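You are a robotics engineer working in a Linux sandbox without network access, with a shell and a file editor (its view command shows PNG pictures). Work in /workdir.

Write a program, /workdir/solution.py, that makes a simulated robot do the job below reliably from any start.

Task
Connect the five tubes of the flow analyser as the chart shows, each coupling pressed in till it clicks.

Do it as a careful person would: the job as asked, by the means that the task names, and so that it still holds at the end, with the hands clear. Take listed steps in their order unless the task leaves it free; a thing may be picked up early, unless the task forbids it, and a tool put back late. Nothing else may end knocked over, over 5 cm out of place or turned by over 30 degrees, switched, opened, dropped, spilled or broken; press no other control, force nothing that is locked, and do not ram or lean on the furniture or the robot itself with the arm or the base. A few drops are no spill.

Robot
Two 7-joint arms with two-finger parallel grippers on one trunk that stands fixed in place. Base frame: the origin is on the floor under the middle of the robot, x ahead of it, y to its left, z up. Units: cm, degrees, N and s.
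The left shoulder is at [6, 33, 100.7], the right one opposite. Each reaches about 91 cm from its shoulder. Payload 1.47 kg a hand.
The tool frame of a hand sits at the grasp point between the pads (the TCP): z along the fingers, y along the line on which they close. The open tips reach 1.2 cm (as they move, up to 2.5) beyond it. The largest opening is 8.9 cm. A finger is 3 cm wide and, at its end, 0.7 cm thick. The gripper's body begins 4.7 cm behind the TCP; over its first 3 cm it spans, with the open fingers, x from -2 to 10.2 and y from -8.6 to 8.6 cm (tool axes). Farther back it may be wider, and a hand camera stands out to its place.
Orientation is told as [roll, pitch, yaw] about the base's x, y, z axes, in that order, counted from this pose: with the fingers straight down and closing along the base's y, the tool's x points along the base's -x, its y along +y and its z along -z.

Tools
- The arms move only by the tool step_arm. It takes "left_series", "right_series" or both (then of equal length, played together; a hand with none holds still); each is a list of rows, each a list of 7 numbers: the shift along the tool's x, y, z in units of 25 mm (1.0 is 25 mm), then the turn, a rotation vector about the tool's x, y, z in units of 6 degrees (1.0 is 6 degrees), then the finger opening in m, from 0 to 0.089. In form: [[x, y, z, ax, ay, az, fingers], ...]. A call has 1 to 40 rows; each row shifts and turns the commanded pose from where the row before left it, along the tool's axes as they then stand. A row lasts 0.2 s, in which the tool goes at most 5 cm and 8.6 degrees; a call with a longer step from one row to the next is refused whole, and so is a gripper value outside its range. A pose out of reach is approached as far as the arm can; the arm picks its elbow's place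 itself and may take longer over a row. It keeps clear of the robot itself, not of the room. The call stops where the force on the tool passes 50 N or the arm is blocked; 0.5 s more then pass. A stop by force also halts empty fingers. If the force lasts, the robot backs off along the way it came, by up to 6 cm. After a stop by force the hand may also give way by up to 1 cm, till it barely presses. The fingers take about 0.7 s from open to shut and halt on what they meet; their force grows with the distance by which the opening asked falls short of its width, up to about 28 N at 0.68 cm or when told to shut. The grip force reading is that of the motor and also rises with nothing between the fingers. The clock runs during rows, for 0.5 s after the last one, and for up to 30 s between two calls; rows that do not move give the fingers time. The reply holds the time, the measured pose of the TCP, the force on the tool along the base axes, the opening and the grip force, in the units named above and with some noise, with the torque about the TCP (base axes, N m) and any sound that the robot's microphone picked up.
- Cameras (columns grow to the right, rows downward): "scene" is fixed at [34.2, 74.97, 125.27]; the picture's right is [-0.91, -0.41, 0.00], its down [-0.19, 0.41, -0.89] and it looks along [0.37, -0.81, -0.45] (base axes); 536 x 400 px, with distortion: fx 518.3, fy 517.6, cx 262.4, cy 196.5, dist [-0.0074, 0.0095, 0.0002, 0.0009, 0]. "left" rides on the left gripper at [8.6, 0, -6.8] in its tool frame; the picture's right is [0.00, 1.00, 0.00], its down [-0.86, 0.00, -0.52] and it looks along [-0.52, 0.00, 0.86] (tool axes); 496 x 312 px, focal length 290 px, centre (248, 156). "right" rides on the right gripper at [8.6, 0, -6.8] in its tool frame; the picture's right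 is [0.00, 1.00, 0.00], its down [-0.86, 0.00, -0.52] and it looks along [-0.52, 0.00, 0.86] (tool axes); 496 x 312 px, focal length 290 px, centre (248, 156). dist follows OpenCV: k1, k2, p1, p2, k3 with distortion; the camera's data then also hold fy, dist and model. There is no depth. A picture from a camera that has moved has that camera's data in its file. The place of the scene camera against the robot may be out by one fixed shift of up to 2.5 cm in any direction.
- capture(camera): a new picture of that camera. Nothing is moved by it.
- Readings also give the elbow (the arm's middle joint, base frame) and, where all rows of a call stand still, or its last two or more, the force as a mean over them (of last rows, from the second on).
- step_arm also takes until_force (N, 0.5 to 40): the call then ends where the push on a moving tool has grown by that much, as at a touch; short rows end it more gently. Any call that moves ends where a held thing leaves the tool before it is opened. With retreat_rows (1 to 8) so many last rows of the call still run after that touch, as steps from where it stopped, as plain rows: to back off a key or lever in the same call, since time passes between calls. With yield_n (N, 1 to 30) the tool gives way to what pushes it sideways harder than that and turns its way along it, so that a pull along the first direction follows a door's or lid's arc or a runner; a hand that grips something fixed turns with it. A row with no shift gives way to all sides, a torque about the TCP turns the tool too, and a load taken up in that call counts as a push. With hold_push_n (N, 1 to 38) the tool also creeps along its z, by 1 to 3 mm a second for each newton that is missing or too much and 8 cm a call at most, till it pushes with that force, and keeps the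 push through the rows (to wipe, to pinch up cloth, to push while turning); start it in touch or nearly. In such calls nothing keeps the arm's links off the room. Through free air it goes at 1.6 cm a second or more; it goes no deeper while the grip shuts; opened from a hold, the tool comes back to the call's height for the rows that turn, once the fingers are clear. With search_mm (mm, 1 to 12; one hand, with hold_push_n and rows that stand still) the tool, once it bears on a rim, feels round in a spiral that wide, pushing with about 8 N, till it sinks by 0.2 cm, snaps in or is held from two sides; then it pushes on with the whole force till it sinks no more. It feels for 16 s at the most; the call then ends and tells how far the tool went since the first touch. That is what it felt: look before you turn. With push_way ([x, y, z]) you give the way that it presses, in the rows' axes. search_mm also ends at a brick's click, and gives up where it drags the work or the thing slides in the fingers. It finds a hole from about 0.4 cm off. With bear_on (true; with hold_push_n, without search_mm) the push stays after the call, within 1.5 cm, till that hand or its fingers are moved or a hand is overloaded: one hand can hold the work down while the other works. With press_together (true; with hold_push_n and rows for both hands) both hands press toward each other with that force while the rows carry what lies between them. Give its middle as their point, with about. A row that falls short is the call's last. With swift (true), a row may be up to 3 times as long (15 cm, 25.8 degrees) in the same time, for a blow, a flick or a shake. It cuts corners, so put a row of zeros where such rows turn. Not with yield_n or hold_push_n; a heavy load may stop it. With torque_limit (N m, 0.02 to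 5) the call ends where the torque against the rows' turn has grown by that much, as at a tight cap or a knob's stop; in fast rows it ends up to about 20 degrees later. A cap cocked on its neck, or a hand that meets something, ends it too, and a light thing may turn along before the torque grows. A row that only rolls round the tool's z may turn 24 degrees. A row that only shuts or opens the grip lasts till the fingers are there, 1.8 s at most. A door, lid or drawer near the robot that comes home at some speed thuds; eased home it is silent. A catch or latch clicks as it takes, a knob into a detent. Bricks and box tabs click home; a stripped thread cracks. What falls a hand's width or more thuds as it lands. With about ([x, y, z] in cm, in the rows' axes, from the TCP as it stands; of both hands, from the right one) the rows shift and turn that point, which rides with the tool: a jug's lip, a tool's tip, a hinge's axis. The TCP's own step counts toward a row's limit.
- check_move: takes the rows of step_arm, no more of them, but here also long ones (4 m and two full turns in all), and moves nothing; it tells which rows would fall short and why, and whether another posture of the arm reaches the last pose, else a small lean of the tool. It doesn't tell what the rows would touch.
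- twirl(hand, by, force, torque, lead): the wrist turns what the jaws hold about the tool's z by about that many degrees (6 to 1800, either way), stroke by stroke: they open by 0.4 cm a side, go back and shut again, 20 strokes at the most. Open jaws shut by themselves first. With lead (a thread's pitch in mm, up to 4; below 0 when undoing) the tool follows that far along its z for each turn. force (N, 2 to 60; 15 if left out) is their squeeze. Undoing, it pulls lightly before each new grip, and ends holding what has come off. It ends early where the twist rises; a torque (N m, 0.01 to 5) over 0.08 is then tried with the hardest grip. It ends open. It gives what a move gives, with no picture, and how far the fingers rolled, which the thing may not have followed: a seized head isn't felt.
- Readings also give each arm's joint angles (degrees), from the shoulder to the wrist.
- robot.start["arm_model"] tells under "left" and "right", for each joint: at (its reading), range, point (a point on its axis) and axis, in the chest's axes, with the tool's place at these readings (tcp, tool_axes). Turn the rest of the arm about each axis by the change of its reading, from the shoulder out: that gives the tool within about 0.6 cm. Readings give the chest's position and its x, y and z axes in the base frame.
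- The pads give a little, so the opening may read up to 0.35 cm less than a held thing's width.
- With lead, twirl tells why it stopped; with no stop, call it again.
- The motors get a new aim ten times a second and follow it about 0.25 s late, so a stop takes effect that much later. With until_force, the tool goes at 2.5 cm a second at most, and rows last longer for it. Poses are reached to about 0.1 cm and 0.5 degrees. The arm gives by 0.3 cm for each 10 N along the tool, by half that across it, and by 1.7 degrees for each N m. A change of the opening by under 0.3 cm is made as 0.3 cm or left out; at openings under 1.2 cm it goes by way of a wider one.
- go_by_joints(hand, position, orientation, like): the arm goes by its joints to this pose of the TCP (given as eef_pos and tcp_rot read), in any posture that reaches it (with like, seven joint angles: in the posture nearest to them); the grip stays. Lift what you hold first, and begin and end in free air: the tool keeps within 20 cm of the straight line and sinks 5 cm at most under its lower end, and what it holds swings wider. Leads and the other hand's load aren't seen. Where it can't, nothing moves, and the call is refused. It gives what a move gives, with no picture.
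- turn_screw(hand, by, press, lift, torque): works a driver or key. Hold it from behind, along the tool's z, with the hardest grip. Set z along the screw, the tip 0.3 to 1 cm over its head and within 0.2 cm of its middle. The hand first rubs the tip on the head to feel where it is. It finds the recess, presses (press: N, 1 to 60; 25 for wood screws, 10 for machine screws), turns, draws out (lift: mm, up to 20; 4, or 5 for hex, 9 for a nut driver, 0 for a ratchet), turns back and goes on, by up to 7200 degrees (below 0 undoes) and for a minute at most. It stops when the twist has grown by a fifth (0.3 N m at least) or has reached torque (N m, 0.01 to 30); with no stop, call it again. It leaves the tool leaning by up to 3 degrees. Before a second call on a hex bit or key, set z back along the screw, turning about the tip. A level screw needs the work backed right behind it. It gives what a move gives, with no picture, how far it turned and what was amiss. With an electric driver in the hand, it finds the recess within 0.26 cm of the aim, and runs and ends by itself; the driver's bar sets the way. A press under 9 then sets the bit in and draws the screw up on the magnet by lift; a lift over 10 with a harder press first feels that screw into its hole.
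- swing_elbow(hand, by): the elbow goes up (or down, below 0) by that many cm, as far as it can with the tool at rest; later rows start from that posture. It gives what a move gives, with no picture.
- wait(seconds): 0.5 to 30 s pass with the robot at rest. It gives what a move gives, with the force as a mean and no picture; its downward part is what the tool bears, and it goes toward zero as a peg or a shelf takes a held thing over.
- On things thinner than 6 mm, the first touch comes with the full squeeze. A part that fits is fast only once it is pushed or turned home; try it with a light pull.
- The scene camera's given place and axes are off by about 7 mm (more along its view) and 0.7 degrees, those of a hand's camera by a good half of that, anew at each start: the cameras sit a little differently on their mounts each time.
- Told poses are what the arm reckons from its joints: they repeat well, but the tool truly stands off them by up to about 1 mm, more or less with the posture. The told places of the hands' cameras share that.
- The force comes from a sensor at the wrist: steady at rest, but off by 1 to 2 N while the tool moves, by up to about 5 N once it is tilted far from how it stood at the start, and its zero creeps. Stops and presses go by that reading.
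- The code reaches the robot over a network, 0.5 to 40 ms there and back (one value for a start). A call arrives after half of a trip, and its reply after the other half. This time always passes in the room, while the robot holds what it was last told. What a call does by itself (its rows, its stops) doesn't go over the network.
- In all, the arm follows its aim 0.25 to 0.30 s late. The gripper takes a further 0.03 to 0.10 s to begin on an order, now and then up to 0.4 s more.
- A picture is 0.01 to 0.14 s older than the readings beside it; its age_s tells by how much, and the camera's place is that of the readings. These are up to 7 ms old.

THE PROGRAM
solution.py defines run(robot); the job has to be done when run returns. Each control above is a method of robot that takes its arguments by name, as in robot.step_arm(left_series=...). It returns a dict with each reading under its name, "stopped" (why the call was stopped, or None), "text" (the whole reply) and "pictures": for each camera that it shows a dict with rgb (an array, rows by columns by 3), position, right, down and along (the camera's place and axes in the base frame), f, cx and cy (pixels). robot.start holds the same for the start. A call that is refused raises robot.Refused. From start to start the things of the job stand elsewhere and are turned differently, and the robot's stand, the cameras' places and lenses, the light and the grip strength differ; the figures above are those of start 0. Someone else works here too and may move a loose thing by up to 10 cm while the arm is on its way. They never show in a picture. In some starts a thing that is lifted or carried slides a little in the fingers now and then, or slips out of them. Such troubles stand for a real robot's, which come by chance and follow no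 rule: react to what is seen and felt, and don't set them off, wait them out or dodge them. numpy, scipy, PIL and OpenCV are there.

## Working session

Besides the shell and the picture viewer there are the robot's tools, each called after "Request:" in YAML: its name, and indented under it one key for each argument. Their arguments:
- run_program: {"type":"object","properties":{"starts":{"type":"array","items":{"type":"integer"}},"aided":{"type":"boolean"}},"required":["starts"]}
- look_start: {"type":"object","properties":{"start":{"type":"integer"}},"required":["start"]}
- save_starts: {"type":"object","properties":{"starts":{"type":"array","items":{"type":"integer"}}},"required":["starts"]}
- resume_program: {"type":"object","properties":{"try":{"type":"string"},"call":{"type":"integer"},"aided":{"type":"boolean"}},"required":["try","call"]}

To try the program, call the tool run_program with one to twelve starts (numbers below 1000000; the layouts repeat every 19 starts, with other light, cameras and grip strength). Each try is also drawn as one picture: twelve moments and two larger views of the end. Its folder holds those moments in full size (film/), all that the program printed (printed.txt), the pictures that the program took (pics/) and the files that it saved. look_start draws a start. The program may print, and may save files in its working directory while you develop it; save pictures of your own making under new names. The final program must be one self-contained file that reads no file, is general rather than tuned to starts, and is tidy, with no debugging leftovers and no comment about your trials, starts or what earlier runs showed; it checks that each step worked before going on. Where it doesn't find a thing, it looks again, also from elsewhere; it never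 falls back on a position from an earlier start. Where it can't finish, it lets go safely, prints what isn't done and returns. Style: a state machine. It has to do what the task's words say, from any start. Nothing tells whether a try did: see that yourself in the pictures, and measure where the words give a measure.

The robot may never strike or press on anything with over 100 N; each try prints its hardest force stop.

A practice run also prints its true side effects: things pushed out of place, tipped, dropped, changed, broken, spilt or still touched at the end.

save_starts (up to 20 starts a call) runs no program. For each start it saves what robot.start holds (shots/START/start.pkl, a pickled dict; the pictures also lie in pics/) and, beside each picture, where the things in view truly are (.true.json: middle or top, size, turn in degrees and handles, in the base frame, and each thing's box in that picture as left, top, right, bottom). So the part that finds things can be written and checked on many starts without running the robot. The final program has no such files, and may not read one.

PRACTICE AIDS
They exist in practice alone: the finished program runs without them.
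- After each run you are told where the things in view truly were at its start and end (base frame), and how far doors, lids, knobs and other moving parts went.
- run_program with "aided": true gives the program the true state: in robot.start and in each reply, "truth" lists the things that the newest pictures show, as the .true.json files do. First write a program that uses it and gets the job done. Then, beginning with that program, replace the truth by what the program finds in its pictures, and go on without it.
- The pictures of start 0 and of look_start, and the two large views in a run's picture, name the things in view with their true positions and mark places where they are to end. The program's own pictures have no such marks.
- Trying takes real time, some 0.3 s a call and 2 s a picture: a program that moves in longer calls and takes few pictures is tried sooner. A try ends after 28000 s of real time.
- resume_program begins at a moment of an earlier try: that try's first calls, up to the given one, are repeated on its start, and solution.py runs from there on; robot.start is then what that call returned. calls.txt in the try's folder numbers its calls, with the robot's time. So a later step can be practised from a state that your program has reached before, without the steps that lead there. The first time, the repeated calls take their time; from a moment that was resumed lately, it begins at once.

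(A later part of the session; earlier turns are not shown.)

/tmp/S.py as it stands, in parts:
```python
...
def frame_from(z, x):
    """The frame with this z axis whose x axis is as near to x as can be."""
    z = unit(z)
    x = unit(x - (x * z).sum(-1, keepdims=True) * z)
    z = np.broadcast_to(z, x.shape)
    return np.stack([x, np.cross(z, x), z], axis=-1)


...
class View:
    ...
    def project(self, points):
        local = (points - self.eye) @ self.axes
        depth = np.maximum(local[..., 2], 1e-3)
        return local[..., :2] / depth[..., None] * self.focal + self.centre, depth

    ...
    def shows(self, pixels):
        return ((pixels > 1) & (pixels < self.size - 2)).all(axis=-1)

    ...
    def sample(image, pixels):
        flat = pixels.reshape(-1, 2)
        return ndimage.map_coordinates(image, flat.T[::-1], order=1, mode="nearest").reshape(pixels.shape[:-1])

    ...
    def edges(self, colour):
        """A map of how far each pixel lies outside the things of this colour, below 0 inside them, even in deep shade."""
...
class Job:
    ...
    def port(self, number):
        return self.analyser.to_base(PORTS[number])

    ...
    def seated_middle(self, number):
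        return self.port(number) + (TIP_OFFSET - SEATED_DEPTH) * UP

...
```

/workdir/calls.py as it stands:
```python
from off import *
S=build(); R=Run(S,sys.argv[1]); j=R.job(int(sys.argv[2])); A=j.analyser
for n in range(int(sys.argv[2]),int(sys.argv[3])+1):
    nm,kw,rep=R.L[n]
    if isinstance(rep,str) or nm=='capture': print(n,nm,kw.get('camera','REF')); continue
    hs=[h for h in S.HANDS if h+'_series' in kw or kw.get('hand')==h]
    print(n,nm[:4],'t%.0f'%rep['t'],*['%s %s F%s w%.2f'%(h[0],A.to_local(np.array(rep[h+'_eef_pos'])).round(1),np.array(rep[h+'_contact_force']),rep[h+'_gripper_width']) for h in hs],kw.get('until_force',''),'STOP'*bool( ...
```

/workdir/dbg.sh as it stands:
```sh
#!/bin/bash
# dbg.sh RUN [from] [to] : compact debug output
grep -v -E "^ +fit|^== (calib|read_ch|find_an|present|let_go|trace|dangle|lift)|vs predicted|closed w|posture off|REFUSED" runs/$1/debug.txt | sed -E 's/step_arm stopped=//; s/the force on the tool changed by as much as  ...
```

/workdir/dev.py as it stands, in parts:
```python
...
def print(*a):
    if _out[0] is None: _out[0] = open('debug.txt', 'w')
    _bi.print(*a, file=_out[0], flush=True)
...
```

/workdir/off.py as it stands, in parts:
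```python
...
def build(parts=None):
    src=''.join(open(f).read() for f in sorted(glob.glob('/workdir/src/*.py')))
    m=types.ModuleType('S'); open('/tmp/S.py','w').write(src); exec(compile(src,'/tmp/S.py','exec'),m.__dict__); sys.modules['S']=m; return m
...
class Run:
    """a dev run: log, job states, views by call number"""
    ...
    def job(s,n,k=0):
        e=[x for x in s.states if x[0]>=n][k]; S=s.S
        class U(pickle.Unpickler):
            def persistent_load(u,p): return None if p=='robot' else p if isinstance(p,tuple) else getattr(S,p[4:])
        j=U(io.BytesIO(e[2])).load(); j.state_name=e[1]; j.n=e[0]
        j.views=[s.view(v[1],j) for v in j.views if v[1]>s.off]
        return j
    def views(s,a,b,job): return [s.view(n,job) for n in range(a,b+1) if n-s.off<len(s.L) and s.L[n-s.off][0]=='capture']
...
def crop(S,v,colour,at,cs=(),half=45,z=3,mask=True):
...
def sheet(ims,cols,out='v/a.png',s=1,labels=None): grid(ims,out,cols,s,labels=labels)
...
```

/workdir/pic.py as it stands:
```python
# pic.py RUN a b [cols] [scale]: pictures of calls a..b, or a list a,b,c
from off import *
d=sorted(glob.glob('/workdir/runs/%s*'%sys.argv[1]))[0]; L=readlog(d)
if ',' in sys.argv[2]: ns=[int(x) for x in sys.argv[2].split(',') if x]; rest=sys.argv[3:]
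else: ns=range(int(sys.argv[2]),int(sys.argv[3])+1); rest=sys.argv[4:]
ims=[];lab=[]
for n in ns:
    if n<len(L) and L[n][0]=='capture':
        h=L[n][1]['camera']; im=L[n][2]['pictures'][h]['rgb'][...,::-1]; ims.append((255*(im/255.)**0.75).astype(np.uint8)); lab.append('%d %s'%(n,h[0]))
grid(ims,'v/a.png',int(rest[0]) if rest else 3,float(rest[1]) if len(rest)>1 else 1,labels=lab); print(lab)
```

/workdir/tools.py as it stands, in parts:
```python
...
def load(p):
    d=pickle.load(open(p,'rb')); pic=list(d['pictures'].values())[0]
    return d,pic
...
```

Request:
run_program:
  starts: [65,72,74]
  aided: true

```text
start 65: the program ran to its end; ended at 1752 s after 918 calls; force stops 0; side effects: none; picture: runs/024_start65/film.png
truly, at the start (base frame, cm): red tube middle [87.3, 41.3, 73.6]; red coupling middle [84.3, 35.0, 73.8], turned -36.0 degrees; red coupling middle [89.6, 33.5, 73.7], turned 39.0 degrees; yellow tube middle [77.7, 26.8, 75.8]; yellow coupling middle [73.9, 33.2, 73.8], turned 126.0 degrees; yellow coupling middle [78.3, 34.3, 73.8], turned 56.0 degrees; blue tube middle [76.2, 32.6, 75.6]; blue coupling middle [68.5, 34.6, 73.8], turned 133.0 degrees; blue coupling middle [74.0, 24.2, 73.9], turned -116.0 degrees; green tube middle [62.6, -37.2, 75.7]; green coupling middle [63.5, -34.0, 73.7], turned -109.0 degrees; green coupling middle [69.6, -33.2, 73.7], turned 139.0 degrees; orange tube middle [83.4, -12.8, 73.8]; orange coupling middle [83.6, -5.3, 73.8], turned -31.0 degrees; orange coupling middle [80.6, -15.0, 73.9], turned 135.0 degrees
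truly, at the end (base frame, cm): red tube middle [59.9, 13.2, 80.1]; red coupling middle [62.6, 6.5, 78.9], turned 95.0 degrees; red coupling middle [62.4, 18.7, 79.0], turned 154.0 degrees; yellow tube middle [69.5, 7.3, 80.4]; yellow coupling middle [62.6, 14.4, 79.0], turned 62.0 degrees; yellow coupling middle [62.5, 2.3, 79.0], turned 36.0 degrees; blue tube middle [67.1, 6.3, 79.0]; blue coupling middle [62.6, -1.6, 79.0], turned 67.0 degrees; blue coupling middle [62.4, 10.8, 79.0], turned 157.0 degrees; green tube middle [64.0, -11.3, 80.0]; green coupling middle [62.6, -21.4, 76.8], turned 139.0 degrees; green coupling middle [62.5, -5.3, 79.2], turned 146.0 degrees; orange tube middle [61.6, -10.0, 80.2]; orange coupling middle [62.1, -17.2, 79.0], turned -142.0 degrees; orange coupling middle [62.6, -13.6, 79.0], turned 65.0 degrees
t1321 the right hand doesn't get hold of the coupling in port 8
t1391 the green tube, or the arm that holds it, was held back
t1499 the right hand doesn't get hold of the coupling in port 9
t1567 the right hand doesn't get hold of the coupling in port 9
t1646 the right hand doesn't get hold of the coupling in port 9
t1723 the right hand doesn't get hold of the coupling in port 9
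seated 7 setbacks 6 t 1752

start 72: the program ran to its end; ended at 1777 s after 834 calls; force stops 1, the hardest at 57 N; side effects: fa green tube is still touched; picture: runs/024_start72/film.png
truly, at the start (base frame, cm): red tube middle [81.6, 25.2, 75.0]; red coupling middle [82.5, 23.5, 73.8], turned 37.0 degrees; red coupling middle [75.5, 23.7, 73.9], turned 85.0 degrees; yellow tube middle [83.8, 26.2, 75.7]; yellow coupling middle [79.1, 33.2, 73.7], turned -41.0 degrees; yellow coupling middle [84.2, 33.0, 73.8], turned 160.0 degrees; blue tube middle [58.1, 8.9, 73.6]; blue coupling middle [58.0, -3.0, 73.8], turned 21.0 degrees; blue coupling middle [60.2, 19.9, 73.8], turned -171.0 degrees; green tube middle [57.2, -6.0, 73.7]; green coupling middle [62.6, 4.8, 73.8], turned -18.0 degrees; green coupling middle [62.5, -19.8, 73.8], turned -29.0 degrees; orange tube middle [72.7, -16.6, 77.1]; orange coupling middle [62.4, -10.7, 74.1], turned -143.0 degrees
truly, at the end (base frame, cm): red tube middle [71.7, 8.1, 79.9]; red coupling middle [67.6, 18.3, 79.0], turned 59.0 degrees; red coupling middle [67.2, 6.2, 79.0], turned -26.0 degrees; yellow tube middle [86.9, 37.5, 75.8]; yellow coupling middle [79.4, 37.9, 73.9], turned -9.0 degrees; yellow coupling middle [80.7, 32.9, 73.9], turned -29.0 degrees; blue tube middle [74.3, 4.9, 81.0]; blue coupling middle [67.6, -1.4, 79.0], turned 113.0 degrees; blue coupling middle [67.5, 10.3, 79.0], turned 48.0 degrees; green tube middle [69.9, 28.0, 89.3]; green coupling middle [68.0, 28.0, 79.5], turned 9.0 degrees; green coupling middle [74.4, 26.6, 84.0], turned 93.0 degrees; orange tube middle [66.4, -15.9, 82.6]; orange coupling middle [67.6, -13.6, 78.9], turned 69.0 degrees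; orange coupling middle [67.6, -17.4, 79.0], turned 107.0 degrees
t728 the left arm was stopped on its way
t839 the red tube hangs on the yellow one
t942 the left hand met something over the red tube
t1275 the green tube hangs on the yellow one
t1413 the green tube hangs on the yellow one
t1507 the green tube is no longer where it was seen
t1591 the green tube hangs on the yellow one
t1732 the green tube hangs on the yellow one
seated 6 setbacks 8 t 1777

start 74: the program ran to its end; ended at 1754 s after 969 calls; force stops 0; side effects: fa plug3 on the floor; fa plug6 on the floor; picture: runs/024_start74/film.png
truly, at the start (base frame, cm): red tube middle [62.7, 29.3, 74.4]; red coupling middle [64.5, 24.0, 73.9], turned -141.0 degrees; red coupling middle [53.4, 29.9, 73.8], turned -101.0 degrees; yellow tube middle [73.4, 28.7, 74.5]; yellow coupling middle [74.6, 35.0, 73.7], turned 157.0 degrees; yellow coupling middle [78.3, 33.7, 73.8], turned 93.0 degrees; blue tube middle [66.3, 22.9, 74.0]; blue coupling middle [82.3, 22.9, 73.7], turned -135.0 degrees; blue coupling middle [55.7, 25.6, 73.7], turned -159.0 degrees; green tube middle [49.1, -17.5, 74.3]; green coupling middle [53.3, -8.6, 73.8], turned 73.0 degrees; green coupling middle [54.7, -14.4, 73.8], turned 14.0 degrees; orange tube middle [68.7, 7.4, 77.9]; orange coupling middle [57.1, 7.9, 73.9], turned -100.0 degrees
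truly, at the end (base frame, cm): red tube middle [65.1, 10.1, 79.5]; red coupling middle [62.5, 6.7, 79.0], turned 145.0 degrees; red coupling middle [62.1, 18.3, 78.9], turned -50.0 degrees; yellow tube middle [68.6, 6.6, 79.0]; yellow coupling middle [62.6, 2.4, 79.0], turned 76.0 degrees; yellow coupling middle [62.6, 14.6, 79.0], turned 105.0 degrees; green tube middle [64.6, -8.0, 80.1]; green coupling middle [62.6, -9.5, 79.0], turned 82.0 degrees; green coupling middle [62.5, -5.2, 79.2], turned 161.0 degrees; orange tube middle [65.7, -11.2, 80.1]; orange coupling middle [62.4, -13.8, 79.0], turned 16.0 degrees; orange coupling middle [62.6, -17.5, 79.0], turned 90.0 degrees
t1228 no loose tube is seen where a hand can take it
t1258 no loose tube is seen where a hand can take it
t1290 no loose tube is seen where a hand can take it
t1324 no loose tube is seen where a hand can take it
t1355 no loose tube is seen where a hand can take it
t1387 no loose tube is seen where a hand can take it
t1424 no loose tube is seen where a hand can take it
t1455 no loose tube is seen where a hand can take it
t1489 no loose tube is seen where a hand can take it
t1524 no loose tube is seen where a hand can take it
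t1553 no loose tube is seen where a hand can take it
t1582 no loose tube is seen where a hand can take it
t1616 no loose tube is seen where a hand can take it
t1652 no loose tube is seen where a hand can take it
t1684 no loose tube is seen where a hand can take it
t1716 no loose tube is seen where a hand can take it
seated 8 setbacks 16 t 1754
```

```bash
cd /workdir; ./dbg.sh 024_start74 | grep -v "^recover\|^survey.*seated \[1, 2, 4, 5, 7, 8, 9, 10\]\|no loose"
```

```text
survey [18] t22 | seated []
pinch [43] t48 | pinch orange left at [-0.9 7.7 0.6] cost 2.3 from_end 7.5 tilt 0
inspect [55] t87 | at [-0.9 -13.3 31.4] p-0.6 s-0.0 L7.5 v4 | presentation inf
change_ends [69] t108
inspect [69] t108 | at [0.6 -18.4 22.7 ] p0.1 s-0.4 L22.5 v4 | P10.3 r-46
take [79] t129 | port 10 right s 43+ 
hand_over [87] t148
inspect [92] t172 | at [-8.1 -8.5 13.7] p-0.8 s-0.3 L31.4 v4 | P5.5 r91
inspect [102] t192 | at [-1.2 -7.7 20.1] p-0.7 s-0.4 L31.4 v3
take [107] t196 | port 9 left s 43+ 
carry [116] t211 | approach 2.8
plug [117] t233 | slid 0.0 | [121] snap | port 9 left s 43+ way -67
leave [121] t250
carry [125] t262 | approach 4.1
plug [126] t267 | slid 0.1 | [130] snap | port 10 right s 43+ way 7
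leave [130] t275
survey [134] t284 | seated [9, 10]
pinch [153] t306 | pinch red left at [-1.0 30.9 -4.2] cost 2.8 from_end 11.6 tilt 0
inspect [165] t346 | at [0.9 9.6 16.2] p0.8 s-0.0 L11.6 v4 | P10.4 r-86
inspect [177] t371 | at [1.2 -2.2 21.9] p0.8 s-0.0 L11.6 v3 | P9.0 r-94
inspect [189] t389 | at [-2.9 9.7 19.3] p0.8 s0.1 L11.6 v3 | P11.9 r121
inspect [195] t400 | at [1.7 19.1 26.5] p0.9 s-0.0 L11.6 v3 | P12.4 r-60
change_ends [201] t405
inspect [201] t405 | at [1.7 19.1 26.5] p0.9 s-0.0 L18.4 v4 | P12.1 r-32
inspect [213] t430 | at [1.3 8.7 20.6] p0.8 s-0.0 L11.6 v3 | P10.7 r-128
inspect [222] t453 | at [-5.8 -2.6 21.7] p0.8 s-0.2 L11.6 v4 | P11.5 r164
inspect [233] t478 | at [9.3 2.8 22.8] p0.9 s0.1 L11.6 v3 | P12.1 r-136
inspect [241] t495 | at [-2.5 -2.6 23.3] p0.8 s-0.1 L11.6 v3
take [246] t501 | port 4 right s 55+ 
hand_over [257] t521
inspect [262] t544 | at [-6.9 8.3 15.5] p-0.6 s0.7 L31.4 v4 | P2.9 r-49
inspect [272] t568 | at [-1.1 11.0 21.8] p-0.5 s0.7 L31.4 v3 | P2.3 r-35
inspect [280] t578 | at [1.6 9.9 14.9] p-0.7 s0.6 L31.4 v3
take [285] t582 | port 1 left s 9+ 
carry [295] t599 | approach 4.4
plug [296] t616 | slid 0.7 | [300] snap | port 1 left s 23+ way -114
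leave [300] t633
carry [304] t645 | approach 2.3
plug [305] t651 | slid 0.2 | [309] snap | port 4 right s 55+ way 53
leave [309] t663
survey [312] t671 | seated [1, 4, 9, 10]
pinch [331] t697 | pinch green right at [-10.9 -13.3 -4.1] cost 3.6 from_end 2.9 tilt 0
inspect [343] t737 | at [-0.2 -0.4 10.0] p-0.5 s0.8 L27.1 v4
take [355] t753
try_again [362] t766
inspect [363] t771 | at [-0.2 -0.4 10.1] p0.3 s0.9 L27.1 v4 | P5.8 r-74
inspect [372] t788 | at [0.7 -3.5 16.4] p0.4 s0.8 L27.1 v3
take [377] t793 | port 7 left s 37- 
hand_over [386] t809
inspect [391] t834 | at [-0.2 -8.0 11.1] p0.0 s0.9 L31.4 v4
take [402] t852 | port 8 right s 20- 
carry [411] t871 | approach 0.9
plug [412] t890 | slid 0.0 | [416] snap | port 8 right s 20- way -7
leave [416] t898
carry [420] t911 | approach 2.5
plug [421] t916 | slid 0.0 | [425] went: [-0.0, 0.1, -1.0] | slid 0.1 | CLEAR | [433] snap | port 7 left s 37- way 67
leave [433] t946
survey [436] t954 | seated [1, 4, 7, 8, 9, 10]
pinch [456] t976 | pinch yellow left at [8.2 31.0 -4. ] cost 0.5 from_end 6.8 tilt 9
inspect [468] t1018 | at [0.2 -1.7 36.7] p0.6 s0.7 L6.8 v4 | P4.7 r144
inspect [484] t1055 | [485] t1057 go_by_joints stopped= heard=thud, thud  | [486] t1059 go_by_joints stopped= heard=thud, thud  | at [0.2 5.5 35.4] p-0.1 s0.9 L6.8 v3
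take [490] t1061 | port 5 right s 3- 
hand_over [498] t1075
inspect [503] t1091 | at [4.0 7.1 10.4] p-0.4 s0.8 L31.4 v4 | P5.8 r-122
inspect [518] t1130 | at [-3.9 -2.8 14.6] p-0.4 s0.8 L31.4 v3
take [523] t1135 | port 2 left s 20- 
carry [532] t1148 | approach 2.2
plug [533] t1165 | slid 0.1 | [537] snap | port 2 left s 20- way 15
leave [537] t1173
carry [541] t1185 | approach 2.2
plug [542] t1188 | slid 0.2 | [546] snap | port 5 right s 3- way -15
leave [546] t1196
pinch [969] t1754
```

```bash
cd /workdir; python3 pic.py 024_start74 459,461,470,471,473,475,477,479,481,483,484,486,487,488,490,492 4 0.8; python3 calls.py 024_start74 462 490;  sed -n '/== pinch \[456\]/,/== take \[490\]/p' runs/024_start74/debug.txt | cut -c1-200
```

```text
['461 l', '471 r', '477 r', '487 r', '490 l']
462 step t992 l [ 7.8 31.1 -1.4] F[-0.4 -0.5 -0.4] w1.68 4  
463 step t994 l [ 8.  31.1 -2.3] F[-0.4 -0.7  0.3] w1.68 2.5 STOP 
464 step t995 l [ 8.  31.1 -2.3] F[-0.4 -0.7  0. ] w1.68   
465 step t996 l [ 8.  31.1 -2.3] F[-0.3 -0.7 -0.1] w0.28   
466 step t998 l [ 7.4 31.1  1.6] F[-0.5 -0.5 -0.4] w0.28 7.0  
467 step t1012 l [10.5 30.9 33.9] F[-1.3 -1.5 -1.3] w0.28 7.0  
468 step t1018 l [-2.1 -2.  44.1] F[-0.8 -0.2  1.2] w0.28   
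469 go_b t1020 r [-20.1 -17.8   8. ] F[-0.1  0.   0.3] w0.00   
470 go_b t1023 r [-15.9   7.1  44.5] F[ 0.9 -2.3 -3.6] w0.00   
471 capture right
472 go_b t1026 r [-15.1 -14.7  21.3] F[ 0.4 -0.7 -2. ] w0.00   
473 go_b t1027 r [-33.6 -23.1   9.9] F[-2.1 -0.2  1.9] w0.00   
474 go_b t1030 r [-24.4  -9.5  19.7] F[-2.5 -2.4  1. ] w0.00   
475 go_b t1032 r [  6.8 -16.3  22.9] F[ 0.  -1.4 -0.7] w0.00   
476 go_b t1034 r [  3.4 -14.7  36.6] F[-1.7 -2.3  0. ] w0.00   
477 capture right
478 capture left
479 go_b t1036 r [ 10.1 -20.2  17.8] F[-0.5 -2.7 -1.7] w0.00   
480 go_b t1037 r [-11.    5.4  17.2] F[-0.9 -2.7 -2.1] w0.00   
481 go_b t1039 r [-11.2  -5.4  37.8] F[ 0.4 -2.5 -2.4] w0.00   
482 capture right
483 go_b t1048 r [-16.4 -28.7  32.1] F[ 1.  -0.6 -2.1] w0.00   
484 step t1055 l [-1.2 12.  36.9] F[-2.7  1.   3.1] w0.28   
485 go_b t1057 r [-18.2  -3.2  25.1] F[ 0.4 -0.3  0.4] w0.00   thud, thud
486 go_b t1059 r [ 2.  -3.9 39.4] F[-0.2 -1.6  0.1] w0.00   thud, thud
487 capture right
488 go_b t1061 r [-6.9 -3.7 34.2] F[-1.4 -2.3  0.2] w0.00   
489 capture right
490 capture left
== pinch [456] t976 real1577
     pinch yellow left at [ 8.25 31.02 -4.  ] cost 0.5 from_end 6.8 tilt 9 [ 0.   -0.    1.57]
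   [463] t994 step_arm stopped=row 7 (left hand): the force on the tool changed by as much as was asked; the c heard=None  
     closed w 0.28 off [ 0.03  0.04 -0.12]
== lift [465] t996 real1598
== dangle [467] t1012 real1631
== inspect [468] t1018 real1643
     at [ 0.23 -1.76 36.75] pin [-0.43 -0.62  0.65] spigot [0.05 0.71 0.71] vs hang [ 0.55 -4.46 -1.1 ] len 6.8 err [ 0.07 -0.39  0.03] tilt 131/134 yaw 159/-27.0 views 4
== trace [482] t1039 real1701
== present [482] t1039 real1702
     presentation 4.7766600568890905 roll 144 fingers [ 0.13 -0.9  -0.41] to [-0.18  6.36 34.29] pin [-0.05  1.   -0.06]
== inspect [484] t1055 real1736
   [485] t1057 go_by_joints stopped= heard=thud, thud  
   [486] t1059 go_by_joints stopped= heard=thud, thud  
     vs predicted [ 0.43 -0.85  1.17] [-8.  2.  4.] views 3
     at [ 0.25  5.51 35.47] pin [-0.12  0.97 -0.19] spigot [-0.03  0.19  0.98] vs hang [-2.06 -0.14 -4.7 ] len 6.8 err [-0.13  0.14  0.11] tilt 79/80 yaw 7/-173.0 views 3
== present [490] t1061 real1751
== take [490] t1061 real1752
```

View /workdir/v/a.png

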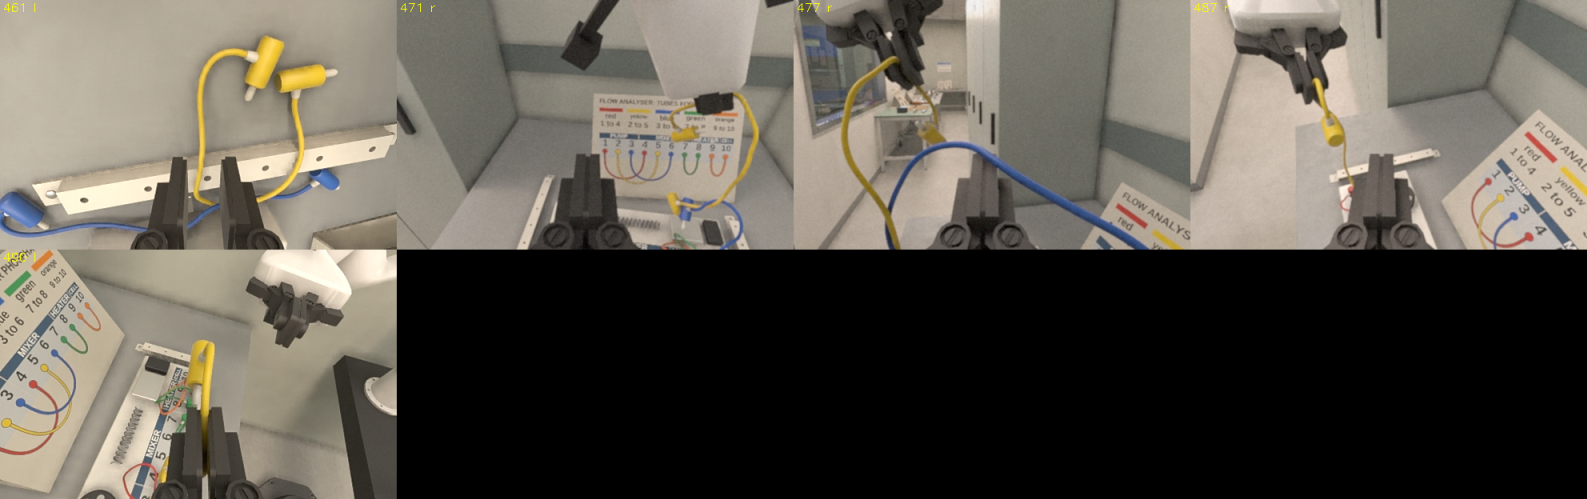

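```bash
cd /workdir; ./dbg.sh 024_start72
```

```text
survey [18] t24 | seated []
pinch [43] t51 | pinch orange right at [1.2 -15.9 0.4] cost 3.4 from_end 5.4 tilt 0
inspect [55] t90 | at [-2.8 -11.1 27.6] p-0.3 s0.1 L5.4 v4 | P8.5 r68
inspect [64] t107 | at [1.5 10.8 39.1] p0.0 s0.1 L5.4 v4 | P11.0 r25
take [73] t122 | port 9 left s 43+ 
hand_over [82] t139
inspect [86] t153 | at [-7.8 -8.5 19.5] p-0.8 s-0.3 L31.4 v6 | P5.8 r-100
inspect [105] t191 | at [-3.7 -12.5 16.4 ] p-0.7 s-0.3 L31.4 v3
take [111] t200 | port 10 right s 3+ 
carry [120] t214 | approach 0.5
plug [121] t230 | slid 0.8 | [125] snap | port 10 right s 12+ way 8
leave [125] t245
carry [130] t256 | approach 1.5
plug [131] t261 | slid 0.1 | [135] snap | port 9 left s 43+ way -7
leave [135] t269
survey [138] t277 | seated [9, 10]
pinch [159] t303 | pinch blue left at [-8.4 11.6 -4.2] cost 0.4 from_end 6.5 tilt 0
inspect [171] t343 | at [-1.5 0.4 25.8] p-0.9 s0.0 L6.5 v4 | presentation inf
change_ends [182] t355
inspect [182] t355 | at [2.2 -12.7 18.7] p-0.9 s0.1 L23.5 v4 | P5.6 r140
inspect [191] t378 | at [-4.4 -2.4 22.3] p-0.9 s0.1 L23.5 v5
take [207] t398 | port 6 right s 43+ 
hand_over [216] t414
inspect [221] t436 | at [0.7 3.8 14.8] p-0.9 s-0.1 L31.4 v4
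take [231] t449 | port 3 left s 43+ 
carry [240] t467 | approach 1.3
plug [241] t485 | slid 0.0 | [245] snap | port 3 left s 43+ way -45
leave [245] t493
carry [249] t504 | approach 2.2
plug [250] t508 | slid 0.0 | [254] snap | port 6 right s 43+ way 15
leave [254] t516
survey [257] t524 | seated [3, 6, 9, 10]
pinch [276] t546 | pinch green left at [-9.3 2.1 -4.1] cost 0.2 from_end 5.5 tilt 0
inspect [287] t590 | at [-1.7 -8.5 28.5 ] p0.5 s0.8 L5.5 v4 | P3.6 r-129
inspect [301] t616 | at [-2.3 -4.6 33.4 ] p-0.4 s0.8 L5.5 v4
take [309] t624 | port 8 right s 9- 
hand_over [317] t638
inspect [321] t652 | at [2.4 -7.5 9.2] p-0.4 s0.9 L31.4 v4 | P7.5 r-215
inspect [333] t675 | at [-2.0 -7.8 15.3] p-0.3 s0.9 L31.4 v3
take [339] t681 | port 7 left s 14- 
carry [348] t698 | approach 4.5
ease [349] t713
carry [351] t718 | approach 3.0
ease [352] t724 | [354] t728 go_by_joints stopped=ght hand): the force on the tool passed its limit at 57 N (the readings are fro  |SETBACK the left arm was stopped on its way
recover [354] t728
survey [364] t760 | seated [3, 6, 9, 10]
pinch [391] t787 | pinch yellow left at [15.2 25.0 0.0] cost 2.5 from_end 9.2 tilt 26
inspect [402] t826 | at [-3.6 -0.7 23.9 ] p-0.0 s0.7 L9.2 v4 |SETBACK the red tube hangs on the yellow one
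recover [415] t839
survey [422] t887 | seated [3, 6, 9, 10]
pinch [452] t922 | pinch red left at [-7.3 7.2 -4.8 ] cost 6.2 from_end 10.6 tilt 0 |SETBACK the left hand met something over the red tube
recover [459] t942
survey [459] t942 | seated [3, 6, 9, 10]
pinch [486] t970 | pinch red left at [-8.7 9.2 -4.8] cost 3.5 from_end 12.9 tilt 0
inspect [498] t1011 | at [0.9 7.7 28.4 ] p-0.9 s0.2 L12.9 v4 | P23.1 r-125
change_ends [506] t1022
inspect [506] t1022 | at [-0.0 13.0 19.7] p0.7 s0.6 L17.1 v4 | P10.1 r-164
inspect [519] t1056 | at [-4.7 -4.5 14.8] p0.7 s0.6 L17.1 v3
take [524] t1061 | port 4 right s 37- 
hand_over [535] t1080
inspect [540] t1107 | at [2.4 4.5 18.0] p-0.8 s-0.2 L31.4 v4 | P4.0 r-32
inspect [552] t1132 | at [-4.6 7.8 13.4] p-0.8 s-0.3 L31.4 v3
take [557] t1137 | port 1 left s 43+ 
carry [566] t1150 | approach 1.5
plug [567] t1163 | slid 0.2 | [571] snap | port 1 left s 43+ way -37
leave [571] t1170
carry [575] t1181 | approach 4.0
plug [576] t1185 | slid 0.0 | [580] snap | port 4 right s 37- way -112
leave [580] t1193
survey [583] t1202 | seated [1, 3, 4, 6, 9, 10]
pinch [602] t1224 | pinch yellow left at [14.2 40.3 -4.3] cost 2.0 from_end 7.8 tilt 32
inspect [614] t1265 | at [-2.1 0.0 25.7] p-0.0 s1. L7.8 v4 |SETBACK the green tube hangs on the yellow one
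recover [624] t1275
survey [631] t1324 | seated [1, 3, 4, 6, 9, 10]
pinch [659] t1357 | pinch yellow left at [14.0 35.8 0.0] cost 1.5 from_end 6.4 tilt 32
inspect [670] t1403 | at [-3.6 0.2 29.7] p0.3 s0.9 L6.4 v4 |SETBACK the green tube hangs on the yellow one
recover [678] t1413
survey [685] t1457 | seated [1, 3, 4, 6, 9, 10]
pinch [714] t1488 | pinch green left at [-15.4 44.4 -4.9 ] cost 4.4 from_end 0.0 tilt 0 |SETBACK the green tube is no longer where it was seen
recover [720] t1507
survey [720] t1507 | seated [1, 3, 4, 6, 9, 10]
pinch [747] t1537 | pinch yellow left at [16.3 36.9 -0.0] cost 1.6 from_end 5.4 tilt 29
inspect [758] t1581 | at [0.8 8.6 32.2] p0.4 s0.9 L5.4 v4 |SETBACK the green tube hangs on the yellow one
recover [766] t1591
survey [773] t1632 | seated [1, 3, 4, 6, 9, 10]
pinch [805] t1674 | pinch yellow left at [19.5 33.0 -1.3] cost 2.5 from_end 5.6 tilt 40
inspect [816] t1717 | at [-1.6 2.7 38.8] p0.4 s0.8 L5.6 v4 |SETBACK the green tube hangs on the yellow one
recover [827] t1732
survey [834] t1777
```

```bash
cd /workdir; ./dbg.sh 024_start65
```

```text
survey [18] t24 | seated []
pinch [43] t50 | pinch orange right at [21.6 -19. -4.4 ] cost 5.3 from_end 7.3 tilt 33
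inspect [55] t90 | at [-2.6 -4.5 20.9] p-0.9 s0.0 L7.3 v4 | P4.6 r-210
inspect [76] t131 | at [-1.9 -9.8 23.9] p-0.8 s0.4 L7.3 v4
take [84] t138 | port 9 left s 37+ 
hand_over [93] t155
inspect [97] t169 | at [-4.9 -3.4 24.2] p0.9 s-0.0 L31.4 v4 | P10.6 r4
inspect [111] t191 | at [1.3 -1.6 33.6 ] p0.9 s-0.0 L31.4 v3 | P12.0 r3
take [117] t196 | port 10 right s 43+ 
carry [132] t216 | approach 7.5
plug [133] t232 | slid 0.0 | [137] snap | port 10 right s 43+ way 133
leave [137] t239
carry [143] t254 | approach 2.1
plug [144] t257 | slid 0.5 | [148] snap | port 9 left s 41+ way -30
leave [148] t266
survey [153] t279 | seated [9, 10]
pinch [173] t301 | pinch green right at [-1.8 -38.4 1.5] cost 1.0 from_end 6.8 tilt 14
inspect [185] t336 | at [2.6 -5.0 20.2 ] p0.4 s0.6 L6.8 v4
take [195] t349 | port 7 left s 43- 
hand_over [203] t363
inspect [209] t389 | at [1.2 -8.2 21.3] p-0.0 s0.9 L31.4 v4
take [221] t399 | port 8 right s 20- 
carry [229] t414 | approach 0.8
plug [230] t434 | slid 0.1 | [234] snap | port 8 right s 20- way -31
leave [234] t442
carry [238] t454 | approach 2.4
plug [239] t460 | slid 0.2 | [243] snap | port 7 left s 43- way 60
leave [243] t471
survey [246] t479 | seated [7, 8, 9, 10]
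pinch [266] t503 | pinch blue left at [13.8 33.8 -1.0] cost 2.5 from_end 8.8 tilt 14
inspect [277] t541 | at [-4.2 -0.7 28.0] p0.1 s0.7 L8.8 v4
take [288] t556 | port 6 right s 8- 
hand_over [298] t574
inspect [303] t592 | at [-1.9 4.5 11.2] p0.0 s1. L31.4 v4
take [312] t607 | port 3 left s 37- 
carry [320] t623 | approach 1.2
plug [321] t636 | slid 0.0 | [325] snap | port 3 left s 37- way 67
leave [325] t644
carry [329] t655 | approach 1.8
plug [330] t664 | slid 0.1 | [334] snap | port 6 right s 8- way -15
leave [334] t672
survey [337] t680 | seated [3, 6, 7, 8, 9, 10]
pinch [356] t702 | pinch yellow left at [16.6 25.7 -0.3] cost 2.8 from_end 9.8 tilt 26
inspect [367] t740 | at [-1.1 7.8 19.8] p0.3 s0.6 L9.8 v4 | P7.0 r-49
inspect [379] t764 | at [-1.8 -1.7 21.7] p0.2 s0.8 L9.8 v4 | P7.1 r3
inspect [387] t777 | at [0.1 -0.3 24.4] p0.2 s0.7 L9.8 v4 | P8.3 r158
inspect [396] t799 | at [7.6 -1.4 26.3] p0.5 s0.5 L9.8 v3 | P6.9 r99
change_ends [401] t804
inspect [401] t804 | at [-1.1 -0.9 15.9] p0.5 s0.8 L20.2 v4 | P7.6 r-93
inspect [412] t834 | at [-0.2 2.6 12.6] p0.4 s0.8 L20.2 v3
take [417] t839 | port 5 right s 20- 
hand_over [425] t854
inspect [430] t880 | at [6.0 8.1 17.1] p-0.1 s0.9 L31.4 v4 | P4.6 r-52
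inspect [440] t899 | at [0.8 7.5 22.2] p-0.1 s0.9 L31.4 v4
take [451] t907 | port 2 left s 14- 
carry [459] t923 | approach 3.4
plug [460] t944 | slid 0.0 | [464] snap | port 2 left s 14- way -30
leave [464] t951
carry [468] t964 | approach 2.2
plug [469] t970 | slid 0.0 | [473] snap | port 5 right s 20- way -52
leave [473] t978
survey [476] t987 | seated [2, 3, 5, 6, 7, 8, 9, 10]
pinch [495] t1010 | pinch red left at [19.4 40.5 -4.6] cost 4.5 from_end 5.4 tilt 32
inspect [507] t1051 | at [-1.1 7.5 34.7 ] p0.5 s0.8 L5.4 v4 | P5.6 r-72
inspect [517] t1071 | at [4.6 13.2 35.8 ] p0.5 s0.8 L5.4 v3 | P4.4 r-128
inspect [527] t1086 | at [-0.2 14.3 34.9] p-0.0 s0.9 L5.4 v3 | P4.5 r-20
inspect [540] t1105 | at [-2.3 13.3 24.0] p-0.0 s0.9 L5.4 v4
take [550] t1121 | port 4 right s 15+ 
hand_over [560] t1139
inspect [565] t1154 | at [-3.2 0.6 24.2] p0.6 s0.7 L31.4 v4 | P6.6 r46
inspect [581] t1181 | at [-0.9 -0.3 21.3] p0.7 s0.6 L31.4 v3
take [587] t1186 | port 1 left s 43- 
carry [595] t1200 | approach 3.6
plug [597] t1214 | slid 0.1 | [601] snap | port 1 left s 43- way 59
leave [601] t1225
carry [605] t1236 | approach 0.8
plug [606] t1240 | slid 0.1 | [610] snap | port 4 right s 15+ way 0
leave [610] t1248
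survey [613] t1257 | seated [1, 2, 3, 4, 5, 6, 8, 9, 10]
unplug [633] t1278 |SETBACK the right hand doesn't get hold of the coupling in port 8
recover [650] t1321
survey [650] t1321 | seated [1, 2, 3, 4, 5, 6, 8, 9, 10]
unplug [676] t1349 | [693] t1386 heard=pop  |SETBACK the green tube, or the arm that holds it, was held back
recover [695] t1391
survey [701] t1408 | seated [1, 2, 3, 4, 5, 6, 9]
unplug [744] t1460 |SETBACK the right hand doesn't get hold of the coupling in port 9
recover [760] t1499
survey [760] t1499 | seated [1, 2, 3, 4, 5, 6, 9]
unplug [786] t1526 |SETBACK the right hand doesn't get hold of the coupling in port 9
recover [802] t1567
survey [802] t1567 | seated [1, 2, 3, 4, 5, 6, 9]
unplug [828] t1594 |SETBACK the right hand doesn't get hold of the coupling in port 9
recover [849] t1646
survey [849] t1646 | seated [1, 2, 3, 4, 5, 6, 9]
unplug [875] t1675 |SETBACK the right hand doesn't get hold of the coupling in port 9
recover [892] t1723
survey [892] t1723 | seated [1, 2, 3, 4, 5, 6, 9]
unplug [918] t1752
```

```bash
cd /workdir; cat > t_seat.py <<'EOF'
from off import *
S=build(); R=Run(S,sys.argv[1]); n=int(sys.argv[2]); j=R.job(n,[x[1] for x in R.states if x[0]>=n].index('survey')); print(j.state_name,j.n)
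m=[x[0] for x in R.states if x[0]>j.n][0]; V=R.views(j.n+1,m,j); ims=[]
for num in map(int,sys.argv[3].split(',')):
    col=j.seated[num-1]; p=j.port(num-1)+2.2*S.UP
    print(num,col,[(-v.sample(v.edges(col),px)*d/v.focal*v.shows(px)).round(2)[0] for v in V for px,d in [v.project(p[None])]])
    ims+=[crop(S,v,col,p,[(j.seated_middle(num-1),S.frame_from(-S.UP,S.X))],half=30,z=3) for v in V]
print([(t['name'],t['centre'],t.get('tilt')) for t in V[0].truth if 'coupling' in t['name']])
sheet(ims,8)
EOF
python3 t_seat.py 024_start65 613 7,8,9,10,6
```

```text
survey 613
7 green [np.float64(0.56), np.float64(0.0), np.float64(0.52), np.float64(-1.22), np.float64(0.48), np.float64(0.46), np.float64(0.47), np.float64(-0.35)]
8 green [np.float64(0.65), np.float64(0.0), np.float64(0.6), np.float64(-4.86), np.float64(0.53), np.float64(0.52), np.float64(-0.43), np.float64(0.53)]
9 orange [np.float64(0.68), np.float64(-0.0), np.float64(-0.0), np.float64(-0.0), np.float64(0.52), np.float64(0.56), np.float64(0.6), np.float64(0.68)]
10 orange [np.float64(-0.0), np.float64(-0.0), np.float64(-0.0), np.float64(-0.0), np.float64(0.58), np.float64(0.37), np.float64(-1.96), np.float64(0.69)]
6 blue [np.float64(0.61), np.float64(0.64), np.float64(0.67), np.float64(0.56), np.float64(0.58), np.float64(0.59), np.float64(0.44), np.float64(0.57)]
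[('red coupling', [62.6, 6.5, 78.9], 0), ('red coupling', [62.4, 18.7, 79.0], 1), ('yellow coupling', [62.6, 14.4, 79.0], 0), ('yellow coupling', [62.5, 2.3, 79.0], 1), ('blue coupling', [62.6, -1.6, 79.0], 1), ('blue coupling', [62.4, 10.8, 79.0], 1), ('green coupling', [62.5, -9.7, 79.0], 1), ('green coupling', [62.5, -5.3, 79.2], 2), ('orange coupling', [62.1, -17.2, 79.0], 1), ('orange coupling', [62.6, -13.6, 79.0], 1)]
```

View /workdir/v/a.png

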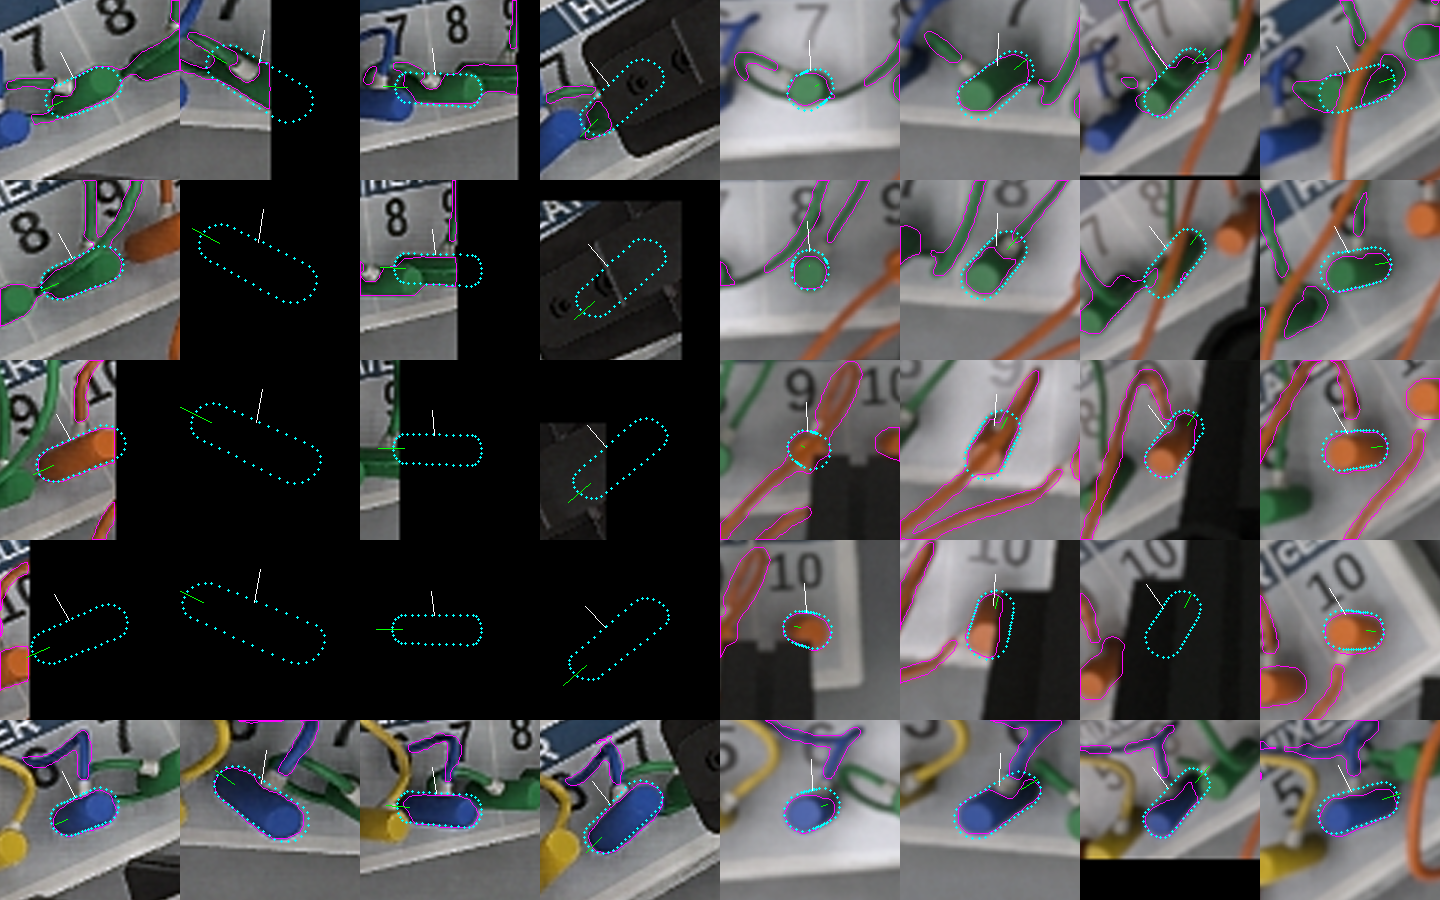

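```bash
cd /workdir; cat src/45_analyser.py | sed -n 1,112p; cat > t_drift.py <<'EOF'
from off import *
S=build()
for name in sys.argv[1:]:
    R=Run(S,name); print(name)
    for i,(n,st,b) in enumerate(R.states[1:],1):
        if R.states[i-1][1]=='survey':
            class U(pickle.Unpickler):
                def persistent_load(u,p): return None if p=='robot' else p if isinstance(p,tuple) else getattr(S,p[4:])
            j=U(io.BytesIO(b)).load(); print('  ',n,len(j.seated),j.analyser.middle,'%.2f'%np.degrees(j.analyser.turn),*[np.round(j.rig.cameras[h].mount*[1,1,1,57,57,57],1) for h in S.HANDS])
EOF
python3 t_drift.py 024_start65 024_start74 | head -24
```

```text
# ---------------------------------------------------------------- the analyser

def dark_spots(view, level):
    """The pixels at which the view shows a small dark spot on a plain bright ground at this level."""
    scale, low, high = 8, np.array([40.0, -60.0]), np.array([95.0, 50.0])
    x, y = np.meshgrid(*(np.arange(a, b, 1 / scale) for a, b in zip(low, high)), indexing="ij")
    pixels = view.project(np.stack([x, y, np.full_like(x, level)], axis=-1))[0].astype(np.float32)
    flat = cv2.GaussianBlur(cv2.remap(view.grey, pixels, None, cv2.INTER_LINEAR), (0, 0), 0.9)
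    ring = cv2.circle(np.zeros((15, 15), np.uint8), (7, 7), 7, 1, 1)
    dimmest, brightest = cv2.erode(flat, ring), cv2.dilate(flat, ring)
    peaks = (flat == cv2.erode(flat, np.ones((9, 9)))) & (dimmest > 0.45)
    peaks &= (dimmest - flat > 0.07) & (dimmest - flat > 0.6 * (brightest - dimmest))
    spots = []
    for row, column in np.argwhere(peaks[6:-6, 6:-6]) + 6:
        near = np.s_[row - 5:row + 6, column - 5:column + 6]
        weight = np.maximum(0, 0.7 * dimmest[row, column] + 0.3 * flat[row, column] - flat[near])
        spots.append((pixels[near] * weight[..., None]).sum(axis=(0, 1)) / weight.sum())
    spots = np.array(spots, float).reshape(-1, 2)
    return spots[view.sample(view.chroma, spots) < 0.12]


def rows_of_ten(marks, shortest, longest):
    """Rows of ten evenly spaced places, left to right, on which six or more of these level marks lie.

    Gives for each row its places and the index of the mark at each place, or -1.
    """
    rows = {}
    for a, b in itertools.permutations(marks, 2):
        step = b - a
        if not (shortest < norm(step) < longest and -step[1] > 0.8 * norm(step)):
            continue
        for tolerance in (0.15, 0.1, 0.07):
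            places = np.round((marks - a) @ step / (step @ step))
            near = norm(marks - a - places[:, None] * step) < tolerance * norm(step)
            near = np.flatnonzero(near & (np.abs(places) < 10))
            if len(set(places[near])) < 2:
                break
            step, a = np.polyfit(places[near], marks[near], 1)
        at = dict(zip(places[near], near))
        for first in range(-9, 1):
            index = tuple(at.get(first + k, -1) for k in range(10))
            if index.count(-1) <= 4:
                rows[index] = a + (first + np.arange(10))[:, None] * step
    return [(places, np.array(index)) for index, places in rows.items()]


def scaled_row(view, places, pitch):
    """The middle and the turn of a row with this pitch that the view shows at these places."""
    step = places[1] - places[0]
    return view.eye + (places.mean(axis=0) - view.eye) * pitch / norm(step), wrap(bearing(step) + np.pi / 2)


def find_analyser(view):
    """The analyser as this view shows it: a row of ten ports with the blue band behind it. None if it doesn't."""
    level = view.eye[2] - 40
    blue = (view.rgb[..., 2] - view.rgb[..., 0] > 0.06).astype(float)
    band = np.array([[u, v, 0] for u in (4.2, 4.8, 5.4) for v in np.linspace(-19.5, 19.5, 118)])
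    best, found = 0.0, None
    for places, index in rows_of_ten(view.on_level(dark_spots(view, level), level), 3, 5):
        analyser = Analyser(*scaled_row(view, places, PORT_PITCH))
        pixels, _ = view.project(analyser.to_base(band))
        share = view.sample(blue, pixels).mean()
        score = share + 0.01 * (index >= 0).sum()
        if view.shows(pixels).all() and share > 0.25 and score > best:
            best, found = score, analyser
    return found


def read_chart(view):
    """The ports of each colour, read off the chart's row of dots, and that row's middle and turn. None if unclear."""
    radius = 0.62 * view.focal / 36
    ring = 2.0 * radius * heading(np.linspace(0, 2 * np.pi, 24, endpoint=False))[:, :2]
    pixels, colours = [], []
    for colour, mask in view.masks.items():
        inside = cv2.GaussianBlur(cv2.distanceTransform(mask.astype(np.uint8), cv2.DIST_L2, 5), (0, 0), 1.0)
        peaks = np.argwhere((inside == cv2.dilate(inside, np.ones((9, 9)))) & (inside > 0.45 * radius))[:, ::-1]
        for pixel in peaks[view.sample(mask.astype(float), peaks[:, None] + ring).mean(axis=1) < 0.25]:
            pixels.append(pixel)
            colours.append(colour)
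    if len(pixels) < 10:
        return None
    for places, index in rows_of_ten(view.on_level(np.array(pixels), view.eye[2] - 25), 2.5, 5.5):
        ports = {c: tuple(k for k in range(10) if index[k] >= 0 and colours[index[k]] == c) for c in COLOURS}
        if all(len(pair) == 2 for pair in ports.values()):
            return (ports, *scaled_row(view, places, CHART_PITCH))
    return None


def finger_tip_pixel(views):
    """Where one camera's views with shut fingers show the near edge of their tips, or None."""
    dark = np.max([v.grey for v in views], axis=0) < 0.3
    _, labels = cv2.connectedComponents(cv2.morphologyEx(dark.astype(np.uint8), cv2.MORPH_CLOSE, np.ones((1, 9))))
    fingers = (labels == labels[-30, labels.shape[1] // 2]) & (labels > 0)
    rows = np.flatnonzero(fingers.sum(axis=1) > 18)
    if not len(rows) or fingers[rows[0] + 3:rows[0] + 9].sum(axis=1).max() > 50:
        return None
    return np.array([np.nonzero(fingers[rows[0] + 3:rows[0] + 9])[1].mean(), rows[0] - 0.5])


class Analyser:
    """Where the analyser stands. Its ports also serve as the marks by which the cameras are calibrated."""

    def __init__(self, middle, turn):
        self.middle, self.turn = middle, turn

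    @property
    def axes(self):
        return rotation([0, 0, self.turn])

    def to_base(self, local):
        return self.middle + np.asarray(local, float) @ self.axes.T
024_start65
   43 0 [62.43  0.51 78.04] -0.12 [ 0.4  0.   0.6  0.1  0.1 -0.3] [ 0.1 -0.2 -0.2 -0.2 -0.2 -0.5]
   173 2 [62.4   0.52 78.04] -0.11 [ 0.5  0.   0.5  0.1  0.  -0.3] [ 0.1 -0.2 -0.2 -0.3 -0.1 -0.5]
   266 4 [62.43  0.49 78.03] -0.05 [ 0.4  0.1  0.6  0.2  0.1 -0.3] [ 0.2 -0.2 -0.1 -0.2 -0.3 -0.6]
   356 6 [62.38  0.57 78.  ] -0.04 [ 0.4 -0.2  0.6 -0.3  0.1 -0.4] [ 0.2 -0.2 -0.2 -0.2 -0.3 -0.6]
   495 8 [62.42  0.48 78.03] -0.23 [ 0.5 -0.1  0.4  0.1 -0.  -0.2] [ 0.2 -0.2 -0.1 -0.4 -0.2 -0.3]
   633 9 [62.28  0.49 77.67] -0.59 [ 0.5 -0.2  0.   0.1  0.1 -0. ] [ 0.2 -0.1  0.   0.   0.  -0. ]
   676 9 [62.28  0.49 77.67] -0.59 [ 0.5 -0.2  0.   0.1  0.1 -0. ] [ 0.2 -0.1  0.   0.   0.  -0. ]
   744 7 [62.28  0.49 77.67] -0.59 [ 0.5 -0.2  0.   0.1  0.1 -0. ] [ 0.2 -0.1  0.   0.   0.  -0. ]
   786 7 [62.28  0.49 77.67] -0.59 [ 0.5 -0.2  0.   0.1  0.1 -0. ] [ 0.2 -0.1  0.   0.   0.  -0. ]
   828 7 [62.28  0.49 77.67] -0.59 [ 0.5 -0.2  0.   0.1  0.1 -0. ] [ 0.2 -0.1  0.   0.   0.  -0. ]
   875 7 [62.28  0.49 77.67] -0.59 [ 0.5 -0.2  0.   0.1  0.1 -0. ] [ 0.2 -0.1  0.   0.   0.  -0. ]
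   918 7 [62.28  0.49 77.67] -0.59 [ 0.5 -0.2  0.   0.1  0.1 -0. ] [ 0.2 -0.1  0.   0.   0.  -0. ]
024_start74
   43 0 [62.38  0.46 77.96] 0.03 [-0.3 -0.1  0.   0.1 -0.   0.3] [ 0.2 -0.1 -0.5  0.2  0.2 -0.2]
   153 2 [62.39  0.44 77.96] -0.09 [-0.2 -0.2 -0.   0.  -0.2  0.3] [ 0.3 -0.  -0.4  0.2  0.1 -0. ]
   331 4 [62.4   0.45 77.99] -0.01 [-0.3 -0.2  0.  -0.   0.   0.2] [ 0.3 -0.1 -0.4  0.2  0.1 -0.1]
   456 6 [62.36  0.44 78.01] -0.01 [-0.4 -0.1  0.1  0.1  0.1  0.2] [ 0.3 -0.1 -0.4  0.1  0.1 -0.1]
   569 8 [62.38  0.35 77.84] -0.09 [-0.1 -0.3  0.1 -0.  -0.3  0.3] [ 0.3 -0.  -0.2  0.1  0.1  0. ]
   594 8 [62.38  0.35 77.84] -0.09 [-0.1 -0.3  0.1 -0.  -0.3  0.3] [ 0.3 -0.  -0.2  0.1  0.1  0. ]
   619 8 [62.38  0.35 77.84] -0.09 [-0.1 -0.3  0.1 -0.  -0.3  0.3] [ 0.3 -0.  -0.2  0.1  0.1  0. ]
   644 8 [62.38  0.35 77.84] -0.09 [-0.1 -0.3  0.1 -0.  -0.3  0.3] [ 0.3 -0.  -0.2  0.1  0.1  0. ]
   669 8 [62.38  0.35 77.84] -0.09 [-0.1 -0.3  0.1 -0.  -0.3  0.3] [ 0.3 -0.  -0.2  0.1  0.1  0. ]
   694 8 [62.38  0.35 77.84] -0.09 [-0.1 -0.3  0.1 -0.  -0.3  0.3] [ 0.3 -0.  -0.2  0.1  0.1  0. ]
```

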